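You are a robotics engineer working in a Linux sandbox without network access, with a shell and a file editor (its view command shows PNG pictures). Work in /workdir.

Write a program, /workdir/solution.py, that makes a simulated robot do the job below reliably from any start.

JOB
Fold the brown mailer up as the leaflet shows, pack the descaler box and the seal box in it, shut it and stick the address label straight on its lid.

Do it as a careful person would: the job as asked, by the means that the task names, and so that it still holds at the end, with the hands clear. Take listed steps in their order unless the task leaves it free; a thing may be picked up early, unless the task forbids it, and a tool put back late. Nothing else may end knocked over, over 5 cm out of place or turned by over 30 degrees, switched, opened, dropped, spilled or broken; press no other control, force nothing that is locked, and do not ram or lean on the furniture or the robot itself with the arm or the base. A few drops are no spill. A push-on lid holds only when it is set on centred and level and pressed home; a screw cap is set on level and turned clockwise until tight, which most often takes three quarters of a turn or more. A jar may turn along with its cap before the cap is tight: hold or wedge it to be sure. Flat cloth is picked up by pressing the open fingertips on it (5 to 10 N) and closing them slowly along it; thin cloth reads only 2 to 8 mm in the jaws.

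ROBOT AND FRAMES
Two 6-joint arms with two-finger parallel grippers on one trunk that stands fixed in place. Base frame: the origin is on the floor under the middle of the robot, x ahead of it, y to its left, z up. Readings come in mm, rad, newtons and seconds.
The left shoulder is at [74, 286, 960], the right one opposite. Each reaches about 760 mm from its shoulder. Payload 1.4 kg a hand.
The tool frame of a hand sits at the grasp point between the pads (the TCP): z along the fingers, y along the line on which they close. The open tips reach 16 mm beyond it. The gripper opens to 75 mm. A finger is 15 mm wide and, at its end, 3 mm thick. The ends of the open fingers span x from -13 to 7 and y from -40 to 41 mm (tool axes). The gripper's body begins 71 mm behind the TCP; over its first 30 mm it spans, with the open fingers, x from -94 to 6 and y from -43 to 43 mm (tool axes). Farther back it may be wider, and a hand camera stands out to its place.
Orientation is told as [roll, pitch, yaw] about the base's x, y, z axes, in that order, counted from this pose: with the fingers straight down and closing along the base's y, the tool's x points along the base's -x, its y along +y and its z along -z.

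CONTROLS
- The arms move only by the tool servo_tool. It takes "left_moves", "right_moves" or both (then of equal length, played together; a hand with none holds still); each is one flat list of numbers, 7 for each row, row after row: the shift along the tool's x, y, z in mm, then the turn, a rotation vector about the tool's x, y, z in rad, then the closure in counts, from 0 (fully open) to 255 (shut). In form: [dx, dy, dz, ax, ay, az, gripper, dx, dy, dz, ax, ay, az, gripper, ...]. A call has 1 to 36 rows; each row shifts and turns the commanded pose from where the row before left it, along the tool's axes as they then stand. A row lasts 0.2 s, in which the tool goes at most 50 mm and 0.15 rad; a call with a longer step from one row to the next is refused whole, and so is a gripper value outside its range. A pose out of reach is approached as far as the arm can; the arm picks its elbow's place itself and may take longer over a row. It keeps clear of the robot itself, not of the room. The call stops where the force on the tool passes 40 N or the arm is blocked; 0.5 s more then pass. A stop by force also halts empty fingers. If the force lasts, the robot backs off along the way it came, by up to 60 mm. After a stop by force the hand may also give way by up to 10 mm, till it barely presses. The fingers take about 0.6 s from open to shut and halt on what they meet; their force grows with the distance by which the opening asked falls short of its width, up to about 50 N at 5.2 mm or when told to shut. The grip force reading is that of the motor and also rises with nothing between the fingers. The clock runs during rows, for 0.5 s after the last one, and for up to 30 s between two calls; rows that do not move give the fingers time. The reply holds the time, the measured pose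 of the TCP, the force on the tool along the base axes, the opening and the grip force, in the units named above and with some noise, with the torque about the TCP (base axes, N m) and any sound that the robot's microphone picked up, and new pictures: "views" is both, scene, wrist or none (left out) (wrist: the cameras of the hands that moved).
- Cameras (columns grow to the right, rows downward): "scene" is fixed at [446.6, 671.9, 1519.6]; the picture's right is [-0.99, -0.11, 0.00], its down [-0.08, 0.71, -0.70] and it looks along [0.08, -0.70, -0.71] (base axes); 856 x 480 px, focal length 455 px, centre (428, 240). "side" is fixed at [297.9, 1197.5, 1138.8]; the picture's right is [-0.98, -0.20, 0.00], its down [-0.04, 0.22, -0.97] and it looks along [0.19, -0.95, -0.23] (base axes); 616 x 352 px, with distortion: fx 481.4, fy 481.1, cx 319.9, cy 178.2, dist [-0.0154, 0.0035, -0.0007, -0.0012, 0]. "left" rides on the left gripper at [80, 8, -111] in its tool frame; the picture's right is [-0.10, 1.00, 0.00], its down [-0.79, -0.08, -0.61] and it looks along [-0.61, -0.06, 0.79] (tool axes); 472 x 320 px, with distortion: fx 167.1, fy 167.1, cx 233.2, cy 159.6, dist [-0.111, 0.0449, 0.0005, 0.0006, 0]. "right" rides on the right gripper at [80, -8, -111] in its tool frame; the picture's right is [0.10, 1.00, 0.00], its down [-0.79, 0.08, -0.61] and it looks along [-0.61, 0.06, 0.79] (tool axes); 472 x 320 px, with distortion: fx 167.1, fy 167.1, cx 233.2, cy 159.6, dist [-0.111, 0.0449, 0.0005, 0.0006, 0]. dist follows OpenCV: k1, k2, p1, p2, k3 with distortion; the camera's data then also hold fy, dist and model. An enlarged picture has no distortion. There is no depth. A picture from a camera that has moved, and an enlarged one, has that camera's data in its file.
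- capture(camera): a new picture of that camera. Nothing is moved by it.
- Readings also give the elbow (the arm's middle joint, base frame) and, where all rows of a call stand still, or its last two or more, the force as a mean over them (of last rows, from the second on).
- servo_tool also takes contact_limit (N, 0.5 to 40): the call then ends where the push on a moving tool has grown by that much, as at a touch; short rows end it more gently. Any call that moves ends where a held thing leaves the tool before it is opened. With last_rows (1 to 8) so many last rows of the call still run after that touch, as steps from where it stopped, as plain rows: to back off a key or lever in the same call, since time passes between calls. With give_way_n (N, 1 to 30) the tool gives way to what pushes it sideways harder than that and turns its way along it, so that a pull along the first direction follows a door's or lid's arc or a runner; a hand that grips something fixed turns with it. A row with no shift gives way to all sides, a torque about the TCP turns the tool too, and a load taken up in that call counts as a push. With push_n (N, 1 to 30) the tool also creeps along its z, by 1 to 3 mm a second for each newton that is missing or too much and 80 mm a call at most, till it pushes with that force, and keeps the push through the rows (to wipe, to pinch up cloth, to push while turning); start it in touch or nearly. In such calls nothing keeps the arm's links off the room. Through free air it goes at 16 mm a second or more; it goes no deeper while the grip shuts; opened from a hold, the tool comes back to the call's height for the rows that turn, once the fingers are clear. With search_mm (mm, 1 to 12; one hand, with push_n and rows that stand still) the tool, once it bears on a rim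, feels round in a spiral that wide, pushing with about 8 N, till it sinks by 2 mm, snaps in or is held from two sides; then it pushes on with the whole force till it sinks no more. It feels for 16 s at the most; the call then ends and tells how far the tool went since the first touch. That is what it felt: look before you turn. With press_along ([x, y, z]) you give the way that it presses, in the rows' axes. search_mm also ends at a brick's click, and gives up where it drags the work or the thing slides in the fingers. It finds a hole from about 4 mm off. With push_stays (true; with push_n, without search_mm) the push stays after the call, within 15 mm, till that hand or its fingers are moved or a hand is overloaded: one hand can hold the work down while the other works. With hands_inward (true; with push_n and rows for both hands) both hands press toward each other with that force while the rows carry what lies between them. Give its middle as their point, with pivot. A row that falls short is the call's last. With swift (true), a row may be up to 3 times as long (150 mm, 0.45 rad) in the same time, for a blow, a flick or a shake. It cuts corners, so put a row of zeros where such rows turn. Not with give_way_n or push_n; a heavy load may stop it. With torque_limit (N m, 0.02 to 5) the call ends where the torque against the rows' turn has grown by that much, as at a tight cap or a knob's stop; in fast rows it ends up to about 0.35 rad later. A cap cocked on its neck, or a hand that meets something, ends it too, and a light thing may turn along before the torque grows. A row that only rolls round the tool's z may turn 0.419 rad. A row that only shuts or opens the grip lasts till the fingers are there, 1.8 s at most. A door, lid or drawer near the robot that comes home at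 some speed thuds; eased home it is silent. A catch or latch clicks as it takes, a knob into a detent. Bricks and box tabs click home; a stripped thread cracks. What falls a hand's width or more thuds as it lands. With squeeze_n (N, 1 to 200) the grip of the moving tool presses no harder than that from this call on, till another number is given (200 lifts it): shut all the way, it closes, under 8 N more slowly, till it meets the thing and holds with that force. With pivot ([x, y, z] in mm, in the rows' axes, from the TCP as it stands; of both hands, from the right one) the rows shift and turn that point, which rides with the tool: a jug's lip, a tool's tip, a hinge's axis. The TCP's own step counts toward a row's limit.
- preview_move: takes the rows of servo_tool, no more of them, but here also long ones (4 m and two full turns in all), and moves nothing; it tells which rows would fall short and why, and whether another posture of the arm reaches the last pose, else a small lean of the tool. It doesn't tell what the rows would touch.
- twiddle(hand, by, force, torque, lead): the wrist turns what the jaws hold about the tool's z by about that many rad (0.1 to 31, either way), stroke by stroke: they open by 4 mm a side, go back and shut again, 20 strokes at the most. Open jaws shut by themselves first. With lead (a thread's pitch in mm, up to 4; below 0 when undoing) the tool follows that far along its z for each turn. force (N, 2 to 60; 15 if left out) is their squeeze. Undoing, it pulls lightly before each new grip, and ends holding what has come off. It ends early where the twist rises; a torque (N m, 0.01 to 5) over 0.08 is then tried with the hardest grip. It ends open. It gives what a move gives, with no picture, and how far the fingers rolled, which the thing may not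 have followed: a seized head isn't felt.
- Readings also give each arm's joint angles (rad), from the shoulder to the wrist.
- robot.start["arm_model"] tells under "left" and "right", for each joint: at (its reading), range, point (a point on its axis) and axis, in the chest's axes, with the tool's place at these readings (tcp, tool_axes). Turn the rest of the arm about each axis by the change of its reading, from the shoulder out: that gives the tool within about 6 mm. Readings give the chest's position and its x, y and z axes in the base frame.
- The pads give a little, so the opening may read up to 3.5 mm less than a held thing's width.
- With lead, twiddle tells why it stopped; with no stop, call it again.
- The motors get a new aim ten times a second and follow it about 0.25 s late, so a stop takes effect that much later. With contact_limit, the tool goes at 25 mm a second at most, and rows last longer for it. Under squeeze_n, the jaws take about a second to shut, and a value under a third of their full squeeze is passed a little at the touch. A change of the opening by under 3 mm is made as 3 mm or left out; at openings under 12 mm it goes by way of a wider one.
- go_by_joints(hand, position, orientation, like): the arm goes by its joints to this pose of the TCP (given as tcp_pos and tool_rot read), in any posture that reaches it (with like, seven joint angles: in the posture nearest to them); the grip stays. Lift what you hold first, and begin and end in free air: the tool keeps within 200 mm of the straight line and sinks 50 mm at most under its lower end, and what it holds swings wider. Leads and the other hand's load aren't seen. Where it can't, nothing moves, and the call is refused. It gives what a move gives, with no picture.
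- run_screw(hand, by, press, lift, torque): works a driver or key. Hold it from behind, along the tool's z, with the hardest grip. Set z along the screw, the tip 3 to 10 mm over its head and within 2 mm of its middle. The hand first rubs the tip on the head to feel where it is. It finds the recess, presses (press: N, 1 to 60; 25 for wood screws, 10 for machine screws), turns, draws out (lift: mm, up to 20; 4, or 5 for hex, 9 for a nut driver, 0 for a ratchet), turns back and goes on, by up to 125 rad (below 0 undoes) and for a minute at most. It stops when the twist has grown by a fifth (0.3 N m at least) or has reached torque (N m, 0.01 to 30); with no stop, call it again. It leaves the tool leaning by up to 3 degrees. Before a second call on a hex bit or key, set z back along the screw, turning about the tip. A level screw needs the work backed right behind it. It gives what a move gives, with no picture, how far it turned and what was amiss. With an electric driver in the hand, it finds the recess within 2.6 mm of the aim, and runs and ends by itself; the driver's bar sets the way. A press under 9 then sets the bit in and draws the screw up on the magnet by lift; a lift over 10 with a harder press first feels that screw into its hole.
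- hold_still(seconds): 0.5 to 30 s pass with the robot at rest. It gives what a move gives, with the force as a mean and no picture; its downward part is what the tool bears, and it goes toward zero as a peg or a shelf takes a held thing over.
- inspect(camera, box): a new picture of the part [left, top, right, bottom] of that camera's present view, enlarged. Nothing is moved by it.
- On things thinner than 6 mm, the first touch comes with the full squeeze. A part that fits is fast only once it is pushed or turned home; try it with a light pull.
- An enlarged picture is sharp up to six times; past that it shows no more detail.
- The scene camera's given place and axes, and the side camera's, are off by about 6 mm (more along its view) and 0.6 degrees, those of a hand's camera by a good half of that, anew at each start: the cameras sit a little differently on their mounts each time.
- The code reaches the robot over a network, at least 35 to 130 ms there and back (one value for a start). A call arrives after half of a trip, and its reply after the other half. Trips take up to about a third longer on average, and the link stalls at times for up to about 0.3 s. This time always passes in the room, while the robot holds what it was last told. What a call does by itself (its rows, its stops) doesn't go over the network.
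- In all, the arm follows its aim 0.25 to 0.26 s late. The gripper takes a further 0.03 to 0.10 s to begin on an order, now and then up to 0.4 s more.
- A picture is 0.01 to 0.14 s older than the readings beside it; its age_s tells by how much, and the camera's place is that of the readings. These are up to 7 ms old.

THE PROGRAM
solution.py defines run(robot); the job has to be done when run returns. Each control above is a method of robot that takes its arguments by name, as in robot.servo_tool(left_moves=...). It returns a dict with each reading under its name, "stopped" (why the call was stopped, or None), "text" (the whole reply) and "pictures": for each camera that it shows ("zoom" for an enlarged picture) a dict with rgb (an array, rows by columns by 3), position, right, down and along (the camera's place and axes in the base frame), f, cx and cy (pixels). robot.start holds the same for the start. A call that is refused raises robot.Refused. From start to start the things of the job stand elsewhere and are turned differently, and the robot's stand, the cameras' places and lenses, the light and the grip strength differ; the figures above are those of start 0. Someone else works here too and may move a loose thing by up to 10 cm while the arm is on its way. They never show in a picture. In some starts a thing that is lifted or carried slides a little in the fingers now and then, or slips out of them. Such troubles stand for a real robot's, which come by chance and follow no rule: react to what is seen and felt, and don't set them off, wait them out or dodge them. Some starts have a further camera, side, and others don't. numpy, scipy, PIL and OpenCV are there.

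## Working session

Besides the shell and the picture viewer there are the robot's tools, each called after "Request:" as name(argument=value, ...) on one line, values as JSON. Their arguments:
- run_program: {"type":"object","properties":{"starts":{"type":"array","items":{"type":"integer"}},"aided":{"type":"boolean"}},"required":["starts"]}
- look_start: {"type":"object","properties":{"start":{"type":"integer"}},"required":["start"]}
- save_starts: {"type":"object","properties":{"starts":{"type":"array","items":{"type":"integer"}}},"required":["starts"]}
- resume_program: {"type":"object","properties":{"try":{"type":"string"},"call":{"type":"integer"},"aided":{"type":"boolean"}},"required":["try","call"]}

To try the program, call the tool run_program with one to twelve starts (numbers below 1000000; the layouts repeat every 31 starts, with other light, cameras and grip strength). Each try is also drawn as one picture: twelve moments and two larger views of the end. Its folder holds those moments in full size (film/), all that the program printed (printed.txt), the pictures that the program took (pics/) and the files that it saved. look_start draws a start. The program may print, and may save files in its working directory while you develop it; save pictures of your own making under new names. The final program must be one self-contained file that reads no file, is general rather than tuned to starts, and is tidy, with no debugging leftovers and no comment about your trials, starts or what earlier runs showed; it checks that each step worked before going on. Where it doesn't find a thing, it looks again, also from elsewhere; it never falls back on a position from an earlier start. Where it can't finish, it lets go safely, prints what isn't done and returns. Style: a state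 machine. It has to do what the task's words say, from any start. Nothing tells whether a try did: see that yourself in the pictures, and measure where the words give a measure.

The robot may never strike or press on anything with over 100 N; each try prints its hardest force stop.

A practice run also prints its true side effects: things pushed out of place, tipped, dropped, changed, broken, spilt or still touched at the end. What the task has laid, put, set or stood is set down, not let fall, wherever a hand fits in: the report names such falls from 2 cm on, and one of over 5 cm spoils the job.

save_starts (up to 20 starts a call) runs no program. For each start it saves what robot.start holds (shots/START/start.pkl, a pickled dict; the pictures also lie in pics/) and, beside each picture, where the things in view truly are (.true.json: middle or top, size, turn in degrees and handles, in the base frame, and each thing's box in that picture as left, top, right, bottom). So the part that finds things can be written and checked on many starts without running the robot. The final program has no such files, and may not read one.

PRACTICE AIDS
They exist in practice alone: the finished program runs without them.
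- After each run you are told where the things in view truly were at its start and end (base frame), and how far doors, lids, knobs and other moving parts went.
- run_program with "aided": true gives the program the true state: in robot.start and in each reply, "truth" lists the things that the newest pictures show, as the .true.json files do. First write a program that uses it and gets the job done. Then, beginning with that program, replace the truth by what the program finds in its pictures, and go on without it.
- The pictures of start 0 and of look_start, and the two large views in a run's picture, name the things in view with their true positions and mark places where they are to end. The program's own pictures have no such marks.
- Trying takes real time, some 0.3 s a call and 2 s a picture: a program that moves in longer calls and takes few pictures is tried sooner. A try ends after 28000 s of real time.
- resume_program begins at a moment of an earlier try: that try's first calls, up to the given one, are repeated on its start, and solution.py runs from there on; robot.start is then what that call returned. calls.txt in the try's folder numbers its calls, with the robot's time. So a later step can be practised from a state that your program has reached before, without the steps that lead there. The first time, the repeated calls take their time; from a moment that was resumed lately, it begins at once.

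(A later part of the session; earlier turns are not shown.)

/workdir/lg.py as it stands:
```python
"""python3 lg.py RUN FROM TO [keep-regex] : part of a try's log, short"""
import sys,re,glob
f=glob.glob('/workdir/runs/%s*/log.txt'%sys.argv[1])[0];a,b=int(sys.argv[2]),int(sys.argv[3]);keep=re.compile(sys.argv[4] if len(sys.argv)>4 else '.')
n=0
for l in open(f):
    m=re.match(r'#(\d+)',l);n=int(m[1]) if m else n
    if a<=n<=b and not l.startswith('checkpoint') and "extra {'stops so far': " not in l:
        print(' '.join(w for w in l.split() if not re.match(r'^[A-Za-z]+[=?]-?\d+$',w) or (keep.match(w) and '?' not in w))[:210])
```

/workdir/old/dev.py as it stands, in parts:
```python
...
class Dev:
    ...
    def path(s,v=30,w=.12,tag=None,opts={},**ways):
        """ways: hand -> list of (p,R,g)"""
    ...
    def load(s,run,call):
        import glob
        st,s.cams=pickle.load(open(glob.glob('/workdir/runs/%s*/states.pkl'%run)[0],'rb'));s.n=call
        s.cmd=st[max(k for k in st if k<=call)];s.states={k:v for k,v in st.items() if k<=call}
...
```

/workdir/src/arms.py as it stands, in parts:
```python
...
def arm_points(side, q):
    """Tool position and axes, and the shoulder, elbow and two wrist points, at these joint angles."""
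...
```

```bash
cd /workdir && python3 lg.py 095_start0 118 160 . | cut -c1-200; grep -n -B4 -A6 "40 N" runs/095_start20/log.txt | cut -c1-200; python3 - <<'E'
import json,glob,collections
c=collections.Counter()
for f in glob.glob('/workdir/shots/*/pics/*.true.json'):
    t=json.load(open(f));t=t['things'] if isinstance(t,dict) else t
    for x in t:
        if not x['name'].startswith('brown'): c[x['name']]+=1
print(c)
E
cat > /tmp/t3.py <<'E'
import sys,pickle; sys.path.insert(0,'/workdir/src')
from dev import *
np.set_printoptions(precision=3,suppress=True,linewidth=200)
run,h0,a,b=sys.argv[1],sys.argv[2],int(sys.argv[3]),int(sys.argv[4])
for n,h,aim,j,w in pickle.load(open(f'runs/{run}/wrench.pkl','rb')):
    if h==h0 and a<=n<=b: print(n,'lag',aim-j,'q',j,'p',arm_points(h,j)[0].round(),'off',(arm_points(h,aim)[0]-arm_points(h,j)[0]).round(),w[:3].round(1),(w[3:]/1000).round(2))
E
python3 /tmp/t3.py 095_start0 left 141 151; python3 /tmp/t3.py 095_start20 left 118 127;  python3 /tmp/t3.py 095_start3 right 194 203; python3 /tmp/t3.py 095_start3 right 289 295
```

```text
#118 turned |l e7,-13,0 F-0,0,-2 o4 |r e-1,-3,1 F-2,1,-7 o72 | 372,247,741 y-50
#123 seen q0.93 [372.5 245.4] -50.9 | 372,247,742 y-50
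#123 MARK placing t206 | 372,247,742 y-50
#138 turned |l e1,-3,2 F-3,-1,-4 o22 |r e-2,-3,1 F-0,3,-8 o71 | 355,252,741 y7
#143 seen q0.93 [356.1 250.7] 6.9 | 355,252,742 y7
#143 MARK placing t238 | 355,252,742 y7
#147 extra {'stopped in row 2 (left hand)': 'the force on the tool passed its limit at 40 N (the readings are from after the stop); the commanded pose is now the measured one'}
#160 seen q0.90 [395.3 239.8] 9.0 | 394,242,741 y10
#160 MARK placing t262 | 394,242,741 y10
#160 MARK raising_back t262 | 394,242,741 y10
13-#111 turned |l e0,-5,0 F-2,0,-5 o15 |r e-1,-2,2 F0,1,-7 o74 | 340,256,741 y5 
14-#116   seen q0.82 [330.1 258.9] 6.0  | 340,256,742 y5 
15-#116 MARK placing t205 | 340,256,742 y5 
16-checkpoint placing3 call 116
17:   #123 extra {'stopped in row 2 (left hand)': 'the force on the tool passed its limit at 40 N (the readings are from after the stop); the commanded pose is now the measured one'}
18-#136   seen q0.94 [382.1 242.5] 8.4  | 392,240,741 y8 
19-#136 MARK placing t234 | 392,240,741 y8 
20-checkpoint placing4 call 136
21-#136 MARK raising_back t234 | 392,240,741 y8 
22-checkpoint raising_back call 136
23-#147 on edge |l e-0,1,0 F0,-4,-3 o34 | 392,240,741 y8 
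Counter({'descaler box': 160, 'seal box': 160, 'address label': 160, 'label feeder': 60, 'service pack board': 32})
143 lag [ 0.002 -0.008 -0.001 -0.001 -0.002  0.001] q [0.568 0.739 1.345 1.015 1.561 0.011] p [404. 518. 845.] off [1. 1. 3.] [ 0.3 -0.2 -0.4] [ 0.   -0.03  0.05]
144 lag [ 0.002 -0.008  0.001 -0.002 -0.002  0.002] q [0.567 0.74  1.344 1.016 1.561 0.01 ] p [405. 518. 845.] off [1. 1. 3.] [ 0.2 -0.4  0.2] [-0.01  0.02  0.  ]
145 lag [-0.002 -0.008  0.015 -0.013  0.005 -0.007] q [-0.127  0.416  1.859  0.906  1.548 -0.111] p [356. 254. 850.] off [-1.  0. -1.] [-0.6 -0.2  0. ] [-0.01 -0.02 -0.03]
146 lag [-0.001  0.008 -0.004  0.001  0.004 -0.004] q [-0.128  0.585  1.989  0.597  1.549 -0.114] p [354. 253. 767.] off [ 0.  0. -2.] [-0.1 -0.3  0.8] [ 0.03  0.04 -0.02]
147 lag [0. 0. 0. 0. 0. 0.] q [-0.128  0.605  1.996  0.571  1.551 -0.116] p [354. 254. 759.] off [0. 0. 0.] [-0.1  0.2  0.6] [-0.02 -0.04  0.02]
148 lag [ 0. -0.  0.  0.  0.  0.] q [-0.128  0.605  1.996  0.571  1.551 -0.116] p [354. 254. 759.] off [0. 0. 0.] [ 0.8  1.1 -0.2] [-0.01  0.01  0.01]
149 lag [ 0.    -0.    -0.001  0.001  0.     0.   ] q [-0.128  0.605  1.996  0.571  1.551 -0.116] p [354. 254. 759.] off [0. 0. 0.] [ 0.3 -0.3  0.7] [-0.04  0.02  0.01]
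150 lag [ 0.    -0.    -0.001  0.001  0.     0.   ] q [-0.128  0.605  1.996  0.571  1.551 -0.116] p [354. 254. 759.] off [0. 0. 0.] [ 0.  -0.1  0.7] [ 0.03 -0.02  0.03]
151 lag [ 0.001  0.026  0.001 -0.023  0.006  0.   ] q [-0.131  0.605  1.998  0.567  1.553 -0.118] p [354. 253. 758.] off [ 0.  1. -8.] [-1.2  0.4  6.8] [ 0.01 -0.02 -0.03]
118 lag [ 0.003 -0.016  0.015 -0.006 -0.001  0.007] q [-0.167  0.296  2.019  0.779  1.594 -0.088] p [342. 253. 848.] off [-2.  1.  1.] [-0.9 -0.7  0.1] [ 0.01  0.   -0.01]
119 lag [ 0.003 -0.003  0.011 -0.003 -0.002  0.005] q [-0.168  0.485  2.145  0.453  1.595 -0.088] p [343. 252. 767.] off [-3.  1. -1.] [-0.7  0.9 -0.3] [ 0.01  0.02 -0.06]
120 lag [ 0.002 -0.004  0.004 -0.002 -0.002  0.005] q [-0.163  0.483  2.161  0.45   1.593 -0.081] p [337. 255. 765.] off [-0.  1.  0.] [-0.1  0.4 -0.5] [0.   0.03 0.04]
121 lag [ 0.    -0.005 -0.002  0.003 -0.001  0.003] q [-0.162  0.483  2.162  0.444  1.592 -0.079] p [338. 255. 764.] off [ 1. -0.  2.] [-0.4 -0.6 -0.1] [0.02 0.   0.02]
122 lag [-0.001 -0.006 -0.003  0.004 -0.001  0.004] q [-0.164  0.482  2.156  0.449  1.592 -0.082] p [339. 254. 766.] off [ 1. -1.  2.] [ 0.1  0.5 -0.8] [ 0.01  0.01 -0.04]
123 lag [0. 0. 0. 0. 0. 0.] q [-0.167  0.5    2.159  0.421  1.593 -0.078] p [341. 253. 760.] off [0. 0. 0.] [ 1.1 -0.2 -1.5] [-0.02  0.01  0.01]
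124 lag [-0.    -0.002  0.001 -0.002 -0.001  0.002] q [-0.167  0.502  2.158  0.422  1.594 -0.08 ] p [341. 253. 759.] off [ 0. -0.  0.] [ 0.8 -0.6  0.3] [0.02 0.01 0.  ]
125 lag [-0.    -0.002  0.001 -0.002 -0.001  0.002] q [-0.167  0.502  2.158  0.422  1.594 -0.08 ] p [341. 253. 759.] off [ 0. -0.  0.] [-0.4 -0.3  0.9] [0.03 0.03 0.01]
126 lag [-0.    -0.002  0.001 -0.002 -0.001  0.002] q [-0.167  0.502  2.158  0.422  1.594 -0.08 ] p [341. 253. 759.] off [ 0. -0.  0.] [ 0.5 -0.3 -0.5] [-0.01 -0.07 -0.01]
127 lag [-0.003  0.016  0.011 -0.012  0.004 -0.005] q [-0.162  0.504  2.159  0.42   1.589 -0.078] p [341. 254. 759.] off [-5.  0. -6.] [-0.7 -0.4  4.3] [ 0.01 -0.03 -0.07]
194 lag [ 0.009  0.009  0.006 -0.002 -0.005  0.004] q [ 0.774  1.089  1.372 -0.235  2.256  1.116] p [383. 206. 806.] off [-6.  1. -7.] [ 0.7 -1.5  0.5] [ 0.   -0.02  0.03]
195 lag [ 0.01  -0.044 -0.006 -0.055  0.038  0.015] q [ 0.794  0.982  1.562 -0.381  2.125  1.161] p [379. 198. 815.] off [-2. 14. 39.] [ 2.7  0.1 -3.6] [-0.03  0.03  0.03]
196 lag [ 0.016 -0.042 -0.005 -0.064  0.035  0.019] q [ 0.807  0.953  1.577 -0.371  2.087  1.159] p [378. 200. 822.] off [-4. 16. 39.] [ 1.4 -1.1 -3.8] [ 0.05 -0.01  0.03]
197 lag [ 0.019 -0.04  -0.007 -0.059  0.043  0.021] q [ 0.855  0.896  1.616 -0.357  1.923  1.164] p [376. 207. 829.] off [-8. 18. 39.] [ 2.6  0.2 -4.4] [0.02 0.01 0.03]
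198 lag [0. 0. 0. 0. 0. 0.] q [ 0.909  0.861  1.628 -0.261  1.716  1.163] p [373. 205. 818.] off [0. 0. 0.] [-0.5 -0.6  0. ] [-0.03  0.02  0.  ]
199 lag [ 0.002 -0.001 -0.001 -0.005  0.001  0.001] q [ 0.907  0.862  1.628 -0.256  1.715  1.163] p [374. 204. 816.] off [-1.  2.  2.] [ 0.4 -0.6 -0.1] [ 0.   -0.01  0.05]
200 lag [ 0.001 -0.001  0.    -0.006  0.002  0.   ] q [ 0.907  0.862  1.627 -0.255  1.714  1.163] p [374. 204. 816.] off [-0.  1.  2.] [1.2 0.  0.2] [0.05 0.   0.03]
201 lag [ 0.002 -0.001 -0.001 -0.007  0.002  0.001] q [ 0.907  0.862  1.628 -0.254  1.714  1.162] p [373. 203. 816.] off [-0.  2.  2.] [ 0.7 -0.8 -0.3] [ 0.06 -0.02  0.02]
202 lag [0. 0. 0. 0. 0. 0.] q [ 0.908  0.862  1.626 -0.251  1.724  1.163] p [372. 204. 817.] off [0. 0. 0.] [ 0.3 -1.   0. ] [-0.05  0.01 -0.01]
203 lag [ 0.002  0.001 -0.003 -0.003  0.001  0.001] q [ 0.906  0.861  1.629 -0.248  1.723  1.162] p [372. 202. 816.] off [-1.  2.  1.] [ 0.2  1.3 -0.1] [-0.01  0.01  0.01]
289 lag [ 0.009  0.02  -0.01   0.013 -0.003  0.003] q [ 0.79   1.072  1.42  -0.278  2.252  1.128] p [372. 207. 805.] off [-5.  1. -9.] [ 0.1 -1.1  0.9] [ 0.03 -0.03  0.01]
290 lag [ 0.005 -0.026 -0.012 -0.033  0.017  0.005] q [ 0.829  0.977  1.553 -0.406  2.141  1.183] p [363. 214. 826.] off [ 1.  9. 25.] [ 2.1  0.6 -2. ] [-0.01  0.03  0.  ]
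291 lag [ 0.014 -0.03  -0.011 -0.04   0.024  0.009] q [ 0.928  0.872  1.607 -0.285  1.759  1.175] p [362. 220. 826.] off [-4. 15. 31.] [ 1.5 -0.4 -2.3] [0.   0.01 0.05]
292 lag [ 0.016 -0.031 -0.015 -0.048  0.028  0.012] q [ 0.949  0.859  1.607 -0.267  1.691  1.17 ] p [361. 222. 827.] off [-4. 19. 35.] [ 2.5  0.9 -2.8] [0.06 0.   0.03]
293 lag [0. 0. 0. 0. 0. 0.] q [ 0.962  0.857  1.611 -0.225  1.629  1.165] p [360. 216. 817.] off [0. 0. 0.] [ 0.3 -0.2 -0.3] [-0.01  0.04  0.  ]
294 lag [-0.001  0.    -0.003 -0.007  0.005 -0.003] q [ 0.962  0.857  1.614 -0.218  1.624  1.168] p [359. 214. 815.] off [1. 2. 2.] [ 0.  -0.6  0.6] [-0.03  0.02  0.02]
295 lag [ 0.001  0.    -0.001 -0.009  0.003 -0.001] q [ 0.961  0.857  1.612 -0.216  1.626  1.167] p [360. 214. 815.] off [-0.  2.  2.] [-0.4  0.3  0.3] [0.01 0.01 0.01]
```

```bash
cd /workdir && wc -l src/*.py && cat solution.py && cat src/geometry.py src/arms.py
```

```text
   354 src/arms.py
   253 src/cameras.py
    96 src/dev.py
   592 src/folding.py
    81 src/geometry.py
   257 src/job.py
    71 src/mailer.py
   319 src/packing.py
   241 src/seeing.py
   298 src/skills.py
  2562 total
import sys; sys.path.insert(0,'/workdir/src')
from dev import *
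@quietly
def run(d):
    d.touching=tuple(PANELS);d.most=3;d.until=None
    d.work(d.fetching)
import re
from collections import Counter

import cv2
import numpy as np
from scipy.ndimage import gaussian_filter1d, map_coordinates
from scipy.optimize import least_squares
from scipy.spatial.transform import Rotation

# ---------------------------------------------------------------- geometry (mm, N; degrees where named so)

TABLE = 740.0
X, Y, Z = np.eye(3)


def vec(*values):
    return np.array(values, float)


def unit(v):
    return np.asarray(v, float) / np.linalg.norm(v)


def rotation(vector):
    return cv2.Rodrigues(np.array(vector, float))[0]


def rotation_vector(matrix):
    return Rotation.from_matrix(matrix).as_rotvec()


def about(axis, degrees):
    return rotation(unit(axis) * np.radians(degrees))


def polar(degrees):
    return np.cos(np.radians(degrees)), np.sin(np.radians(degrees))


def wrap(degrees, period=360.0):
    return (degrees + period / 2) % period - period / 2


def tool_axes(fingers, flat_side):
    """Axes of a hand whose fingers point one way and whose flat (camera) side faces another."""
    z = unit(fingers)
    x = unit(flat_side - z * (z @ flat_side))
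    return np.column_stack([x, np.cross(z, x), z])


class Frame:
    """A place on the table: an origin, turned about the vertical by yaw degrees."""

    def __init__(self, x, y, yaw, z=TABLE):
        self.origin, self.yaw, self.axes = vec(x, y, z), float(yaw), about(Z, yaw)

    def __call__(self, *point):
        return self.origin + np.asarray(point if len(point) == 3 else point[0], float) @ self.axes.T

    def local(self, point):
        return (point - self.origin) @ self.axes

    def moved(self, dx, dy, turn):
        other = Frame(self.origin[0] + dx, self.origin[1] + dy, self.yaw + turn, self.origin[2])
        other.axes = about(Z, turn) @ self.axes
        return other

    def within(self, x, y, z=0.0, turn=0.0):
        """A level place that is given in this one's axes."""
        x, y, z = self(x, y, z)
        return Frame(x, y, self.yaw + turn, z)

    def raised(self, height, pivot=(0, 0, 0), turn=np.eye(3)):
        """This place lifted off the table, and tilted about one of its points by a turn in its own axes."""
        other = Frame(0, 0, self.yaw)
        other.origin, other.axes = self(pivot - turn @ pivot) + height * Z, self.axes @ turn
        return other


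class Trouble(Exception):
    """A step did not go as it should."""
from geometry import *

# ---------------------------------------------------------------- the arms

SHOULDER = {"left": vec(60, 300, 960), "right": vec(60, -300, 960)}
UPPER_ARM, FOREARM, WRIST, HAND, HAND_OFFSET, ELBOW_BEND = 264.0, 252.3, 74.0, 166.5, 43.3, 0.2402
JOINT_LOW = vec(-2.583, -1.536, 0.49, -1.536, 0.035, -2.059)
JOINT_HIGH = vec(2.583, 2.059, 3.054, 1.536, 3.107, 2.059)
SERVO_GIVE = 1e-3 / vec(80, 80, 80, 10, 10, 10)  # rad per N mm, seen in the readings
LINK_GIVE = 1e-3 * np.radians([0.05, 0.03, 0.02, 0.55, 0.8, 0.6])  # rad per N mm, not seen in them
JOINT_PLAY = np.radians([0.12, 0.03, 0, 0, 0.03, 0.05])
MOST_STRAIN = 0.15  # rad; a joint that stays much farther than this behind its aim counts as blocked
MOST_LIFT = 53.0  # mm; so does a hand that stays much farther than this below its aim
BLOCKED = 4.5  # N, more than the joints' friction explains
OPEN = 75.0
TIP = vec(0, 0, 16)


def arm_points(side, q):
    """Tool position and axes, and the shoulder, elbow and two wrist points, at these joint angles."""
    out = vec(np.cos(q[0]), np.sin(q[0]), 0)
    across = vec(-out[1], out[0], 0)

    def link(angle):
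        return np.sin(angle) * out + np.cos(angle) * Z

    pitch = q[1] + q[2] + q[3]
    shoulder = SHOULDER[side] + 20 * out
    elbow = shoulder + UPPER_ARM * link(q[1])
    wrist = elbow + FOREARM * link(q[1] + q[2] - ELBOW_BEND)
    knuckle = wrist + WRIST * link(pitch)
    z = link(pitch) * np.sin(q[4]) - across * np.cos(q[4])
    y0 = link(pitch) * np.cos(q[4]) + across * np.sin(q[4])
    x0 = link(pitch + np.pi / 2)
    x, y = x0 * np.cos(q[5]) + y0 * np.sin(q[5]), y0 * np.cos(q[5]) - x0 * np.sin(q[5])
    return knuckle + HAND * z + HAND_OFFSET * x, np.array([x, y, z]).T, (shoulder, elbow, wrist, knuckle)


def arm_joints(side, position, axes, straightest=0.0):
    """Joint angles that put the tool there; for a pose too far away the elbow is as straight as is allowed."""
    x, z = axes[:, 0], axes[:, 2]
    knuckle = position - HAND * z - HAND_OFFSET * x - SHOULDER[side]
    heading = np.arctan2(knuckle[1], knuckle[0])
    out = vec(np.cos(heading), np.sin(heading), 0)
    across = vec(-out[1], out[0], 0)
    pitch = np.arctan2(z @ out, z[2]) % (2 * np.pi)
    swing = np.arccos(np.clip(-z @ across, -1, 1))
    r, h = knuckle @ out - 20 - WRIST * np.sin(pitch), knuckle[2] - WRIST * np.cos(pitch)
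    elbow = np.arccos(np.clip((r * r + h * h - UPPER_ARM**2 - FOREARM**2) / (2 * UPPER_ARM * FOREARM), -1, np.cos(straightest)))
    lift = np.arctan2(r, h) - np.arctan2(FOREARM * np.sin(elbow), UPPER_ARM + FOREARM * np.cos(elbow))
    x0 = np.cos(pitch) * out - np.sin(pitch) * Z
    y0 = (np.sin(pitch) * out + np.cos(pitch) * Z) * np.cos(swing) + across * np.sin(swing)
    return vec(heading, lift, elbow + ELBOW_BEND, pitch - lift - elbow - ELBOW_BEND, swing, np.arctan2(x @ y0, x @ x0))


def joint_room(q):
    return min((q - JOINT_LOW).min(), (JOINT_HIGH - q).min())


def jacobian(side, q, at):
    """Motion (shift over turn) of a point of the tool for each joint."""
    position, axes, (shoulder, elbow, wrist, knuckle) = arm_points(side, q)
    across = vec(-np.sin(q[0]), np.cos(q[0]), 0)
    spin = np.array([Z, across, across, across, np.cross(knuckle - wrist, across) / WRIST, axes[:, 2]])
    levers = position + axes @ at - np.array([SHOULDER[side], shoulder, elbow, wrist, knuckle, knuckle])
    return np.vstack([np.cross(spin, levers).T, spin.T])


def sag(side, q):
    """How far the hand's weight bends the wrist."""
    return LINK_GIVE * vec(0, 0, 0, 1, 1, 0) * jacobian(side, q, vec(-30, 0, -120))[2] * -8.8


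def arm_spheres(side, q, gap):
    """Rows of x, y, z, radius that cover an arm."""
    position, axes, (shoulder, elbow, wrist, knuckle) = arm_points(side, q)
    back = np.cross(knuckle - wrist, vec(-np.sin(q[0]), np.cos(q[0]), 0)) / WRIST
    rods = [(shoulder, elbow, 42, 7), (elbow, wrist, 40, 8), (wrist, knuckle, 34, 3),
            (knuckle + 25 * back, knuckle + 60 * back, 32, 2), (wrist + 25 * back, wrist + 55 * back, 28, 2)]
    hand = [((-43, 0, -180), (-43, 0, -100), 30, 4), ((0, 0, -118), (70, 0, -118), 12, 4), ((87, 0, -118),) * 2 + (22, 1)]
    hand += [((-82, y, -78), (-8, y, -78), 17, 4) for y in (-28, 0, 28)]
    for s in (-1, 1):
        y = s * gap / 2
        hand += [((-88, y + s * 13, -58), (-6, y + s * 13, -58), 15, 5), ((-50, y + s * 9, -40), (-4, y + s * 9, -36), 12, 3),
                 ((-22, y + s * 6, -16), (-2, y + s * 6, -16), 10, 2), ((-6, y + s * 3, -2), (0, y + s, 10), 8, 2)]
    rods += [(position + axes @ a, position + axes @ b, r, n) for a, b, r, n in hand]
    return np.vstack([np.c_[np.linspace(a, b, n), np.full(n, r)] for a, b, r, n in rods])


def gap_between(a, b):
    return (np.linalg.norm(a[:, None, :3] - b[None, :, :3], axis=2) - a[:, None, 3] - b[None, :, 3]).min()


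def gap_to_trunk(spheres):
    s = spheres[5:]
    return (np.hypot(np.maximum(s[:, 0] - 178, 0), np.maximum(abs(s[:, 2] - 850) - 50, 0)) - s[:, 3]).min()


class Goal:
    """Where a point of the tool is to be, how the tool is turned, its opening, and the force it exerts there."""

    def __init__(self, point, axes, gap=0.0, at=TIP, force=(0, 0, 0)):
        self.point, self.axes, self.gap = np.array(point, float), axes, float(gap)
        self.at, self.force = np.array(at, float), np.array(force, float)

    @property
    def position(self):
        return self.point - self.axes @ self.at

    def but(self, **changes):
        return Goal(**{**vars(self), **changes})

    def shifted(self, shift, **changes):
        return self.but(point=self.point + shift, **changes)

    def held_at(self, at):
        return self.but(point=self.position + self.axes @ at, at=at)

    def turned(self, centre, turn, **changes):
        return self.but(point=centre + turn @ (self.point - centre), axes=turn @ self.axes).but(**changes)

    def carried(self, start, end, **changes):
        """This goal, moved along with a thing from one frame to another."""
        return self.but(point=end(start.local(self.point)), axes=end.axes @ start.axes.T @ self.axes, **changes)

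    def toward(self, other, t):
        start = self.held_at(other.at)
        return other.but(point=start.point + t * (other.point - start.point), force=start.force + t * (other.force - start.force),
                         axes=start.axes @ rotation(t * rotation_vector(start.axes.T @ other.axes)))


class Arm:
    """One arm: its readings, its present aim, and how its true pose differs from the read one."""

    holding, adrift, load = False, False, np.zeros((0, 4))

    def __init__(self, side, reply):
        self.side = side
        self.errors = np.zeros(17)  # joint zeros, shift and tilt of the shoulder, shift and turn of the camera
        self.read(reply)
        self.resync()

    @property
    def loaded(self):
        return self.holding and len(self.load) > 0

    def unload(self):
        self.holding, self.load = False, Arm.load

    def read(self, reply):
        axes = Rotation.from_euler("xyz", reply[self.side + "_tool_rot"]).as_matrix() * [-1, 1, -1]
        self.joints = arm_joints(self.side, vec(*reply[self.side + "_tcp_pos"]), axes)
        self.gap, self.posture = reply[self.side + "_finger_gap"], list(reply[self.side + "_joint angles"])
        self.wrench = np.r_[reply[self.side + "_contact_force"], 1000 * vec(*reply[self.side + "_ft_torque"])]

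    def resync(self):
        """Takes the aim from the readings: it lies as far beyond the joints as it must to make the force that is read."""
        force = -self.wrench[:3] * (np.linalg.norm(self.wrench[:3]) > BLOCKED)
        self.aim, self.trim = self.joints + SERVO_GIVE * (force @ jacobian(self.side, self.joints, np.zeros(3))[:3]), np.zeros(6)
        self.goal = Goal(*self.pose(), gap=getattr(self, "goal", self).gap, at=np.zeros(3))

    def bent(self, joints):
        strain = self.aim - joints
        return joints + sag(self.side, joints) - strain * LINK_GIVE / SERVO_GIVE - JOINT_PLAY * np.tanh(strain / 0.003)

    def pose_at(self, bent, errors):
        position, axes, _ = arm_points(self.side, bent + errors[:6])
        tilt, base = rotation([*errors[9:11], 0]), SHOULDER[self.side]
        return base + errors[6:9] + tilt @ (position - base), tilt @ axes

    def pose(self):
        return self.pose_at(self.bent(self.joints), self.errors)

    def point(self, at=TIP):
        position, axes = self.pose()
        return position + axes @ at

    def joints_for(self, goal):
        tilt, base = rotation([*self.errors[9:11], 0]), SHOULDER[self.side]
        q = arm_joints(self.side, base + (goal.position - base - self.errors[6:9]) @ tilt, tilt.T @ goal.axes, 0.29) - self.errors[:6]
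        return q - sag(self.side, q)

    def aim_for(self, goal):
        q = self.joints_for(goal)
        torques = goal.force @ jacobian(self.side, q, goal.at)[:3]
        strain = abs(SERVO_GIVE * torques + self.trim).max()
        aim = q + ((SERVO_GIVE + LINK_GIVE) * torques + self.trim) * MOST_STRAIN / max(strain, MOST_STRAIN)
        return np.clip(aim, JOINT_LOW + 0.01, JOINT_HIGH - 0.01)

    def strain(self, goal):
        """How far the aim for a goal lies from where the hand is."""
        return np.linalg.norm(arm_points(self.side, self.aim_for(goal))[0] - arm_points(self.side, self.joints)[0])

    def goal_at(self, joints, **rest):
        return Goal(*self.pose_at(joints + sag(self.side, joints), self.errors), at=np.zeros(3), **rest)

    def reaches(self, goal):
        """Whether the arm comes at least near to a goal."""
        joints = self.joints_for(goal)
        return joint_room(joints) > -0.15 and np.linalg.norm(self.goal_at(joints).position - goal.position) < 20

    def spheres(self, joints=None, gap=None):
        """Spheres that cover the arm and its load, as it stands or at other joint angles."""
        joints = (self.joints if joints is None else joints) + self.errors[:6]
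        spheres = arm_spheres(self.side, joints, self.gap if gap is None else gap)
        if self.loaded:
            position, axes, _ = arm_points(self.side, joints)
            spheres = np.vstack([spheres, np.c_[position + self.load[:, :3] @ axes.T, self.load[:, 3]]])
        return spheres + [*self.errors[6:9], 0]

    def push(self):
        """The force that the tool exerts, reckoned from how far the joints stay behind their aim."""
        weight = 1 / vec(1, 1.5, 1.5, 0.25, 0.15, 0.15)
        lever = jacobian(self.side, self.joints, self.goal.at)[:3].T
        return np.linalg.lstsq(lever * weight[:, None], (self.aim - self.joints) / SERVO_GIVE * weight, rcond=None)[0]

    def miss(self, pressed=()):
        """Shift and turn from the true pose to the goal, without the shift along the directions pressed."""
        position, axes = self.pose()
        shift = self.goal.point - position - axes @ self.goal.at
        for direction in pressed:
            shift -= unit(direction) * (shift @ unit(direction))
        return np.r_[shift, rotation_vector(self.goal.axes @ axes.T)]

    def correct(self, pressed=(), gain=1.0):
        weight = vec(1, 1, 1, 150, 150, 150)
        motion = jacobian(self.side, self.joints, self.goal.at) * weight[:, None]
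        change = np.linalg.solve(motion.T @ motion + 25.0**2 * np.eye(6), motion.T @ (weight * self.miss(pressed)))
        limit = vec(0.04, 0.04, 0.05, 0.15, 0.15, 0.1)
        self.trim = np.clip(self.trim + gain * change, -limit, limit)


class Hands:
    """Moves both arms, in true coordinates."""

    def __init__(self, robot):
        self.robot, self.heard = robot, ""
        self.arms = {side: Arm(side, robot.start) for side in SHOULDER}

    def __getitem__(self, side):
        return self.arms[side]

    def take(self, reply):
        for arm in self.arms.values():
            arm.read(reply)
        self.heard += reply.get("heard") or ""
        return reply

    def anchor(self, side):
        """Commands the pose that an arm is in, so that its aim is known exactly again; if that is refused, the aim is estimated."""
        arm = self[side]
        arm.resync()
        joints, (position, axes, _) = arm.joints, arm_points(side, arm.joints)
        try:
            reply = self.robot.go_by_joints(hand=side, position=position.tolist(), like=arm.posture,
                                            orientation=Rotation.from_matrix(axes * [-1, 1, -1]).as_euler("xyz").tolist())
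            arm.aim, arm.adrift = joints, bool(self.take(reply)["stopped"])
        except self.robot.Refused:
            arm.adrift = True

    def move(self, speed=150.0, turn=35.0, dwell=0, options=None, **paths):
        """Each hand named goes straight from goal to goal; speed in mm and turn in degrees a second."""
        paths = {side: path if isinstance(path, list) else [path] for side, path in paths.items()}
        steps = {side: [] for side in paths}
        last = {side: self[side].goal for side in paths}
        for k in range(max(map(len, paths.values()))):
            goals = {side: path[min(k, len(path) - 1)] for side, path in paths.items()}
            seconds = 0.01
            for side, goal in goals.items():
                a, b = (arm_points(side, self[side].aim_for(g)) for g in (last[side], goal))
                seconds = max(seconds, np.linalg.norm(a[0] - b[0]) / speed,
                              np.degrees(np.linalg.norm(rotation_vector(a[1].T @ b[1]))) / turn)
            count = int(np.ceil(seconds / 0.2))
            for side, goal in goals.items():
                steps[side] += [last[side].toward(goal, (i + 1) / count) for i in range(count)]
            last = goals
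        self.play({side: goals + goals[-1:] * dwell for side, goals in steps.items()}, options or {})

    def rows_for(self, steps):
        """The rows that take the hands through their goals: for each hand, the row itself and the aim and goal at its end."""
        rows, aims = [], {side: self[side].aim for side in steps}
        for index, goals in enumerate(dict(zip(steps, row)) for row in zip(*steps.values())):
            targets, legs = {side: self[side].aim_for(goal) for side, goal in goals.items()}, {}
            for side in steps:
                if not self[side].reaches(goals[side]):
                    raise Trouble(f"the {side} hand cannot reach {goals[side].point.round()}")
                (p0, r0, _), (p1, r1, _) = arm_points(side, aims[side]), arm_points(side, targets[side])
                legs[side] = (p1 - p0) @ r0, rotation_vector(r0.T @ r1)
            count = int(max(max(np.linalg.norm(shift) / 49, np.linalg.norm(turn) / 0.148) for shift, turn in legs.values())) + 1
            for i in range(count):
                rows.append({side: ([*(shift @ rotation(turn * i / count) / count), *(turn / count),
                                     round(255 * (1 - np.clip(goals[side].gap / OPEN, 0, 1)))],
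                                    aims[side] + (targets[side] - aims[side]) * (i + 1) / count, goals[side])
                             for side, (shift, turn) in legs.items()} | {"step": index, "whole": i == count - 1})
            aims = targets
        return rows

    def play(self, steps, options, retries=1):
        """Sends the rows. Where a call is cut short, the hands take up their aims again and go on from there, once."""
        rows = self.rows_for(steps)
        while rows:
            size = max(i for i, row in enumerate(rows[:36]) if row["whole"]) + 1
            batch, rows = rows[:size], rows[size:]
            moves = {side + "_moves": [float(v) for row in batch for v in row[side][0]] for side in steps}
            reply = self.take(self.robot.servo_tool(views="none", **moves, **options))
            for side in steps:
                _, self[side].aim, self[side].goal = batch[-1][side]
            cut = reply["stopped"] or next((reply[key] for key in reply if "out of reach" in key), None)
            if cut:
                idle = {side: (arm.goal, arm.trim) for side, arm in self.arms.items() if side not in steps and reply["stopped"]}
                for side in [*steps, *idle]:
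                    self.anchor(side)
                for side, (goal, self[side].trim) in idle.items():
                    self.move(speed=80, **{side: goal})
                near = all(np.linalg.norm(self[side].point(goals[-1].at) - goals[-1].point) < 12 for side, goals in steps.items())
                lost = [side for side in steps if "left the tool" in cut and side in cut.split(":")[0] and self[side].holding]
                for side in lost:
                    self[side].unload()
                if lost or not (retries or near):
                    raise Trouble(f"a move was cut short: {cut}")
                if retries:
                    row = re.search(r"row (\d+)", cut)
                    step = batch[min(int(row[1]), size) - 1 if row else -1]["step"]
                    self.play({side: goals[step:] for side, goals in steps.items()}, options, retries - 1)
                return

    def settle(self, side, pressed=(), within=0.7, tries=4):
        """Corrects the aim until the hand is at its goal, other than along the directions it presses."""
        arm = self[side]
        for _ in range(tries):
            miss, trim = arm.miss(pressed), arm.trim
            if np.linalg.norm(miss[:3]) < within and np.linalg.norm(miss[3:]) < 0.02:
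                break
            arm.correct(pressed)
            self.move(dwell=1, **{side: arm.goal})
            if (arm.push() - arm.goal.force) @ unit(miss[:3]) > BLOCKED:
                arm.trim = trim
                self.move(**{side: arm.goal})
                break

    def track(self, side, goals, pressed=(), speed=60.0):
        """Follows the goals one by one, correcting the aim on the way."""
        for goal in goals:
            self.move(speed=speed, **{side: goal})
            self[side].correct(pressed(goal) if callable(pressed) else pressed, gain=0.6)

    def press(self, dwell=1, **forces):
        """Each hand named exerts a force from where it now is."""
        for side in forces:
            self[side].trim = np.zeros(6)
        self.move(speed=80, dwell=dwell, **{side: self[side].goal.but(point=self[side].point(self[side].goal.at), force=force) for side, force in forces.items()})

    def wait(self, seconds=0.5):
        self.take(self.robot.hold_still(seconds=seconds))
```

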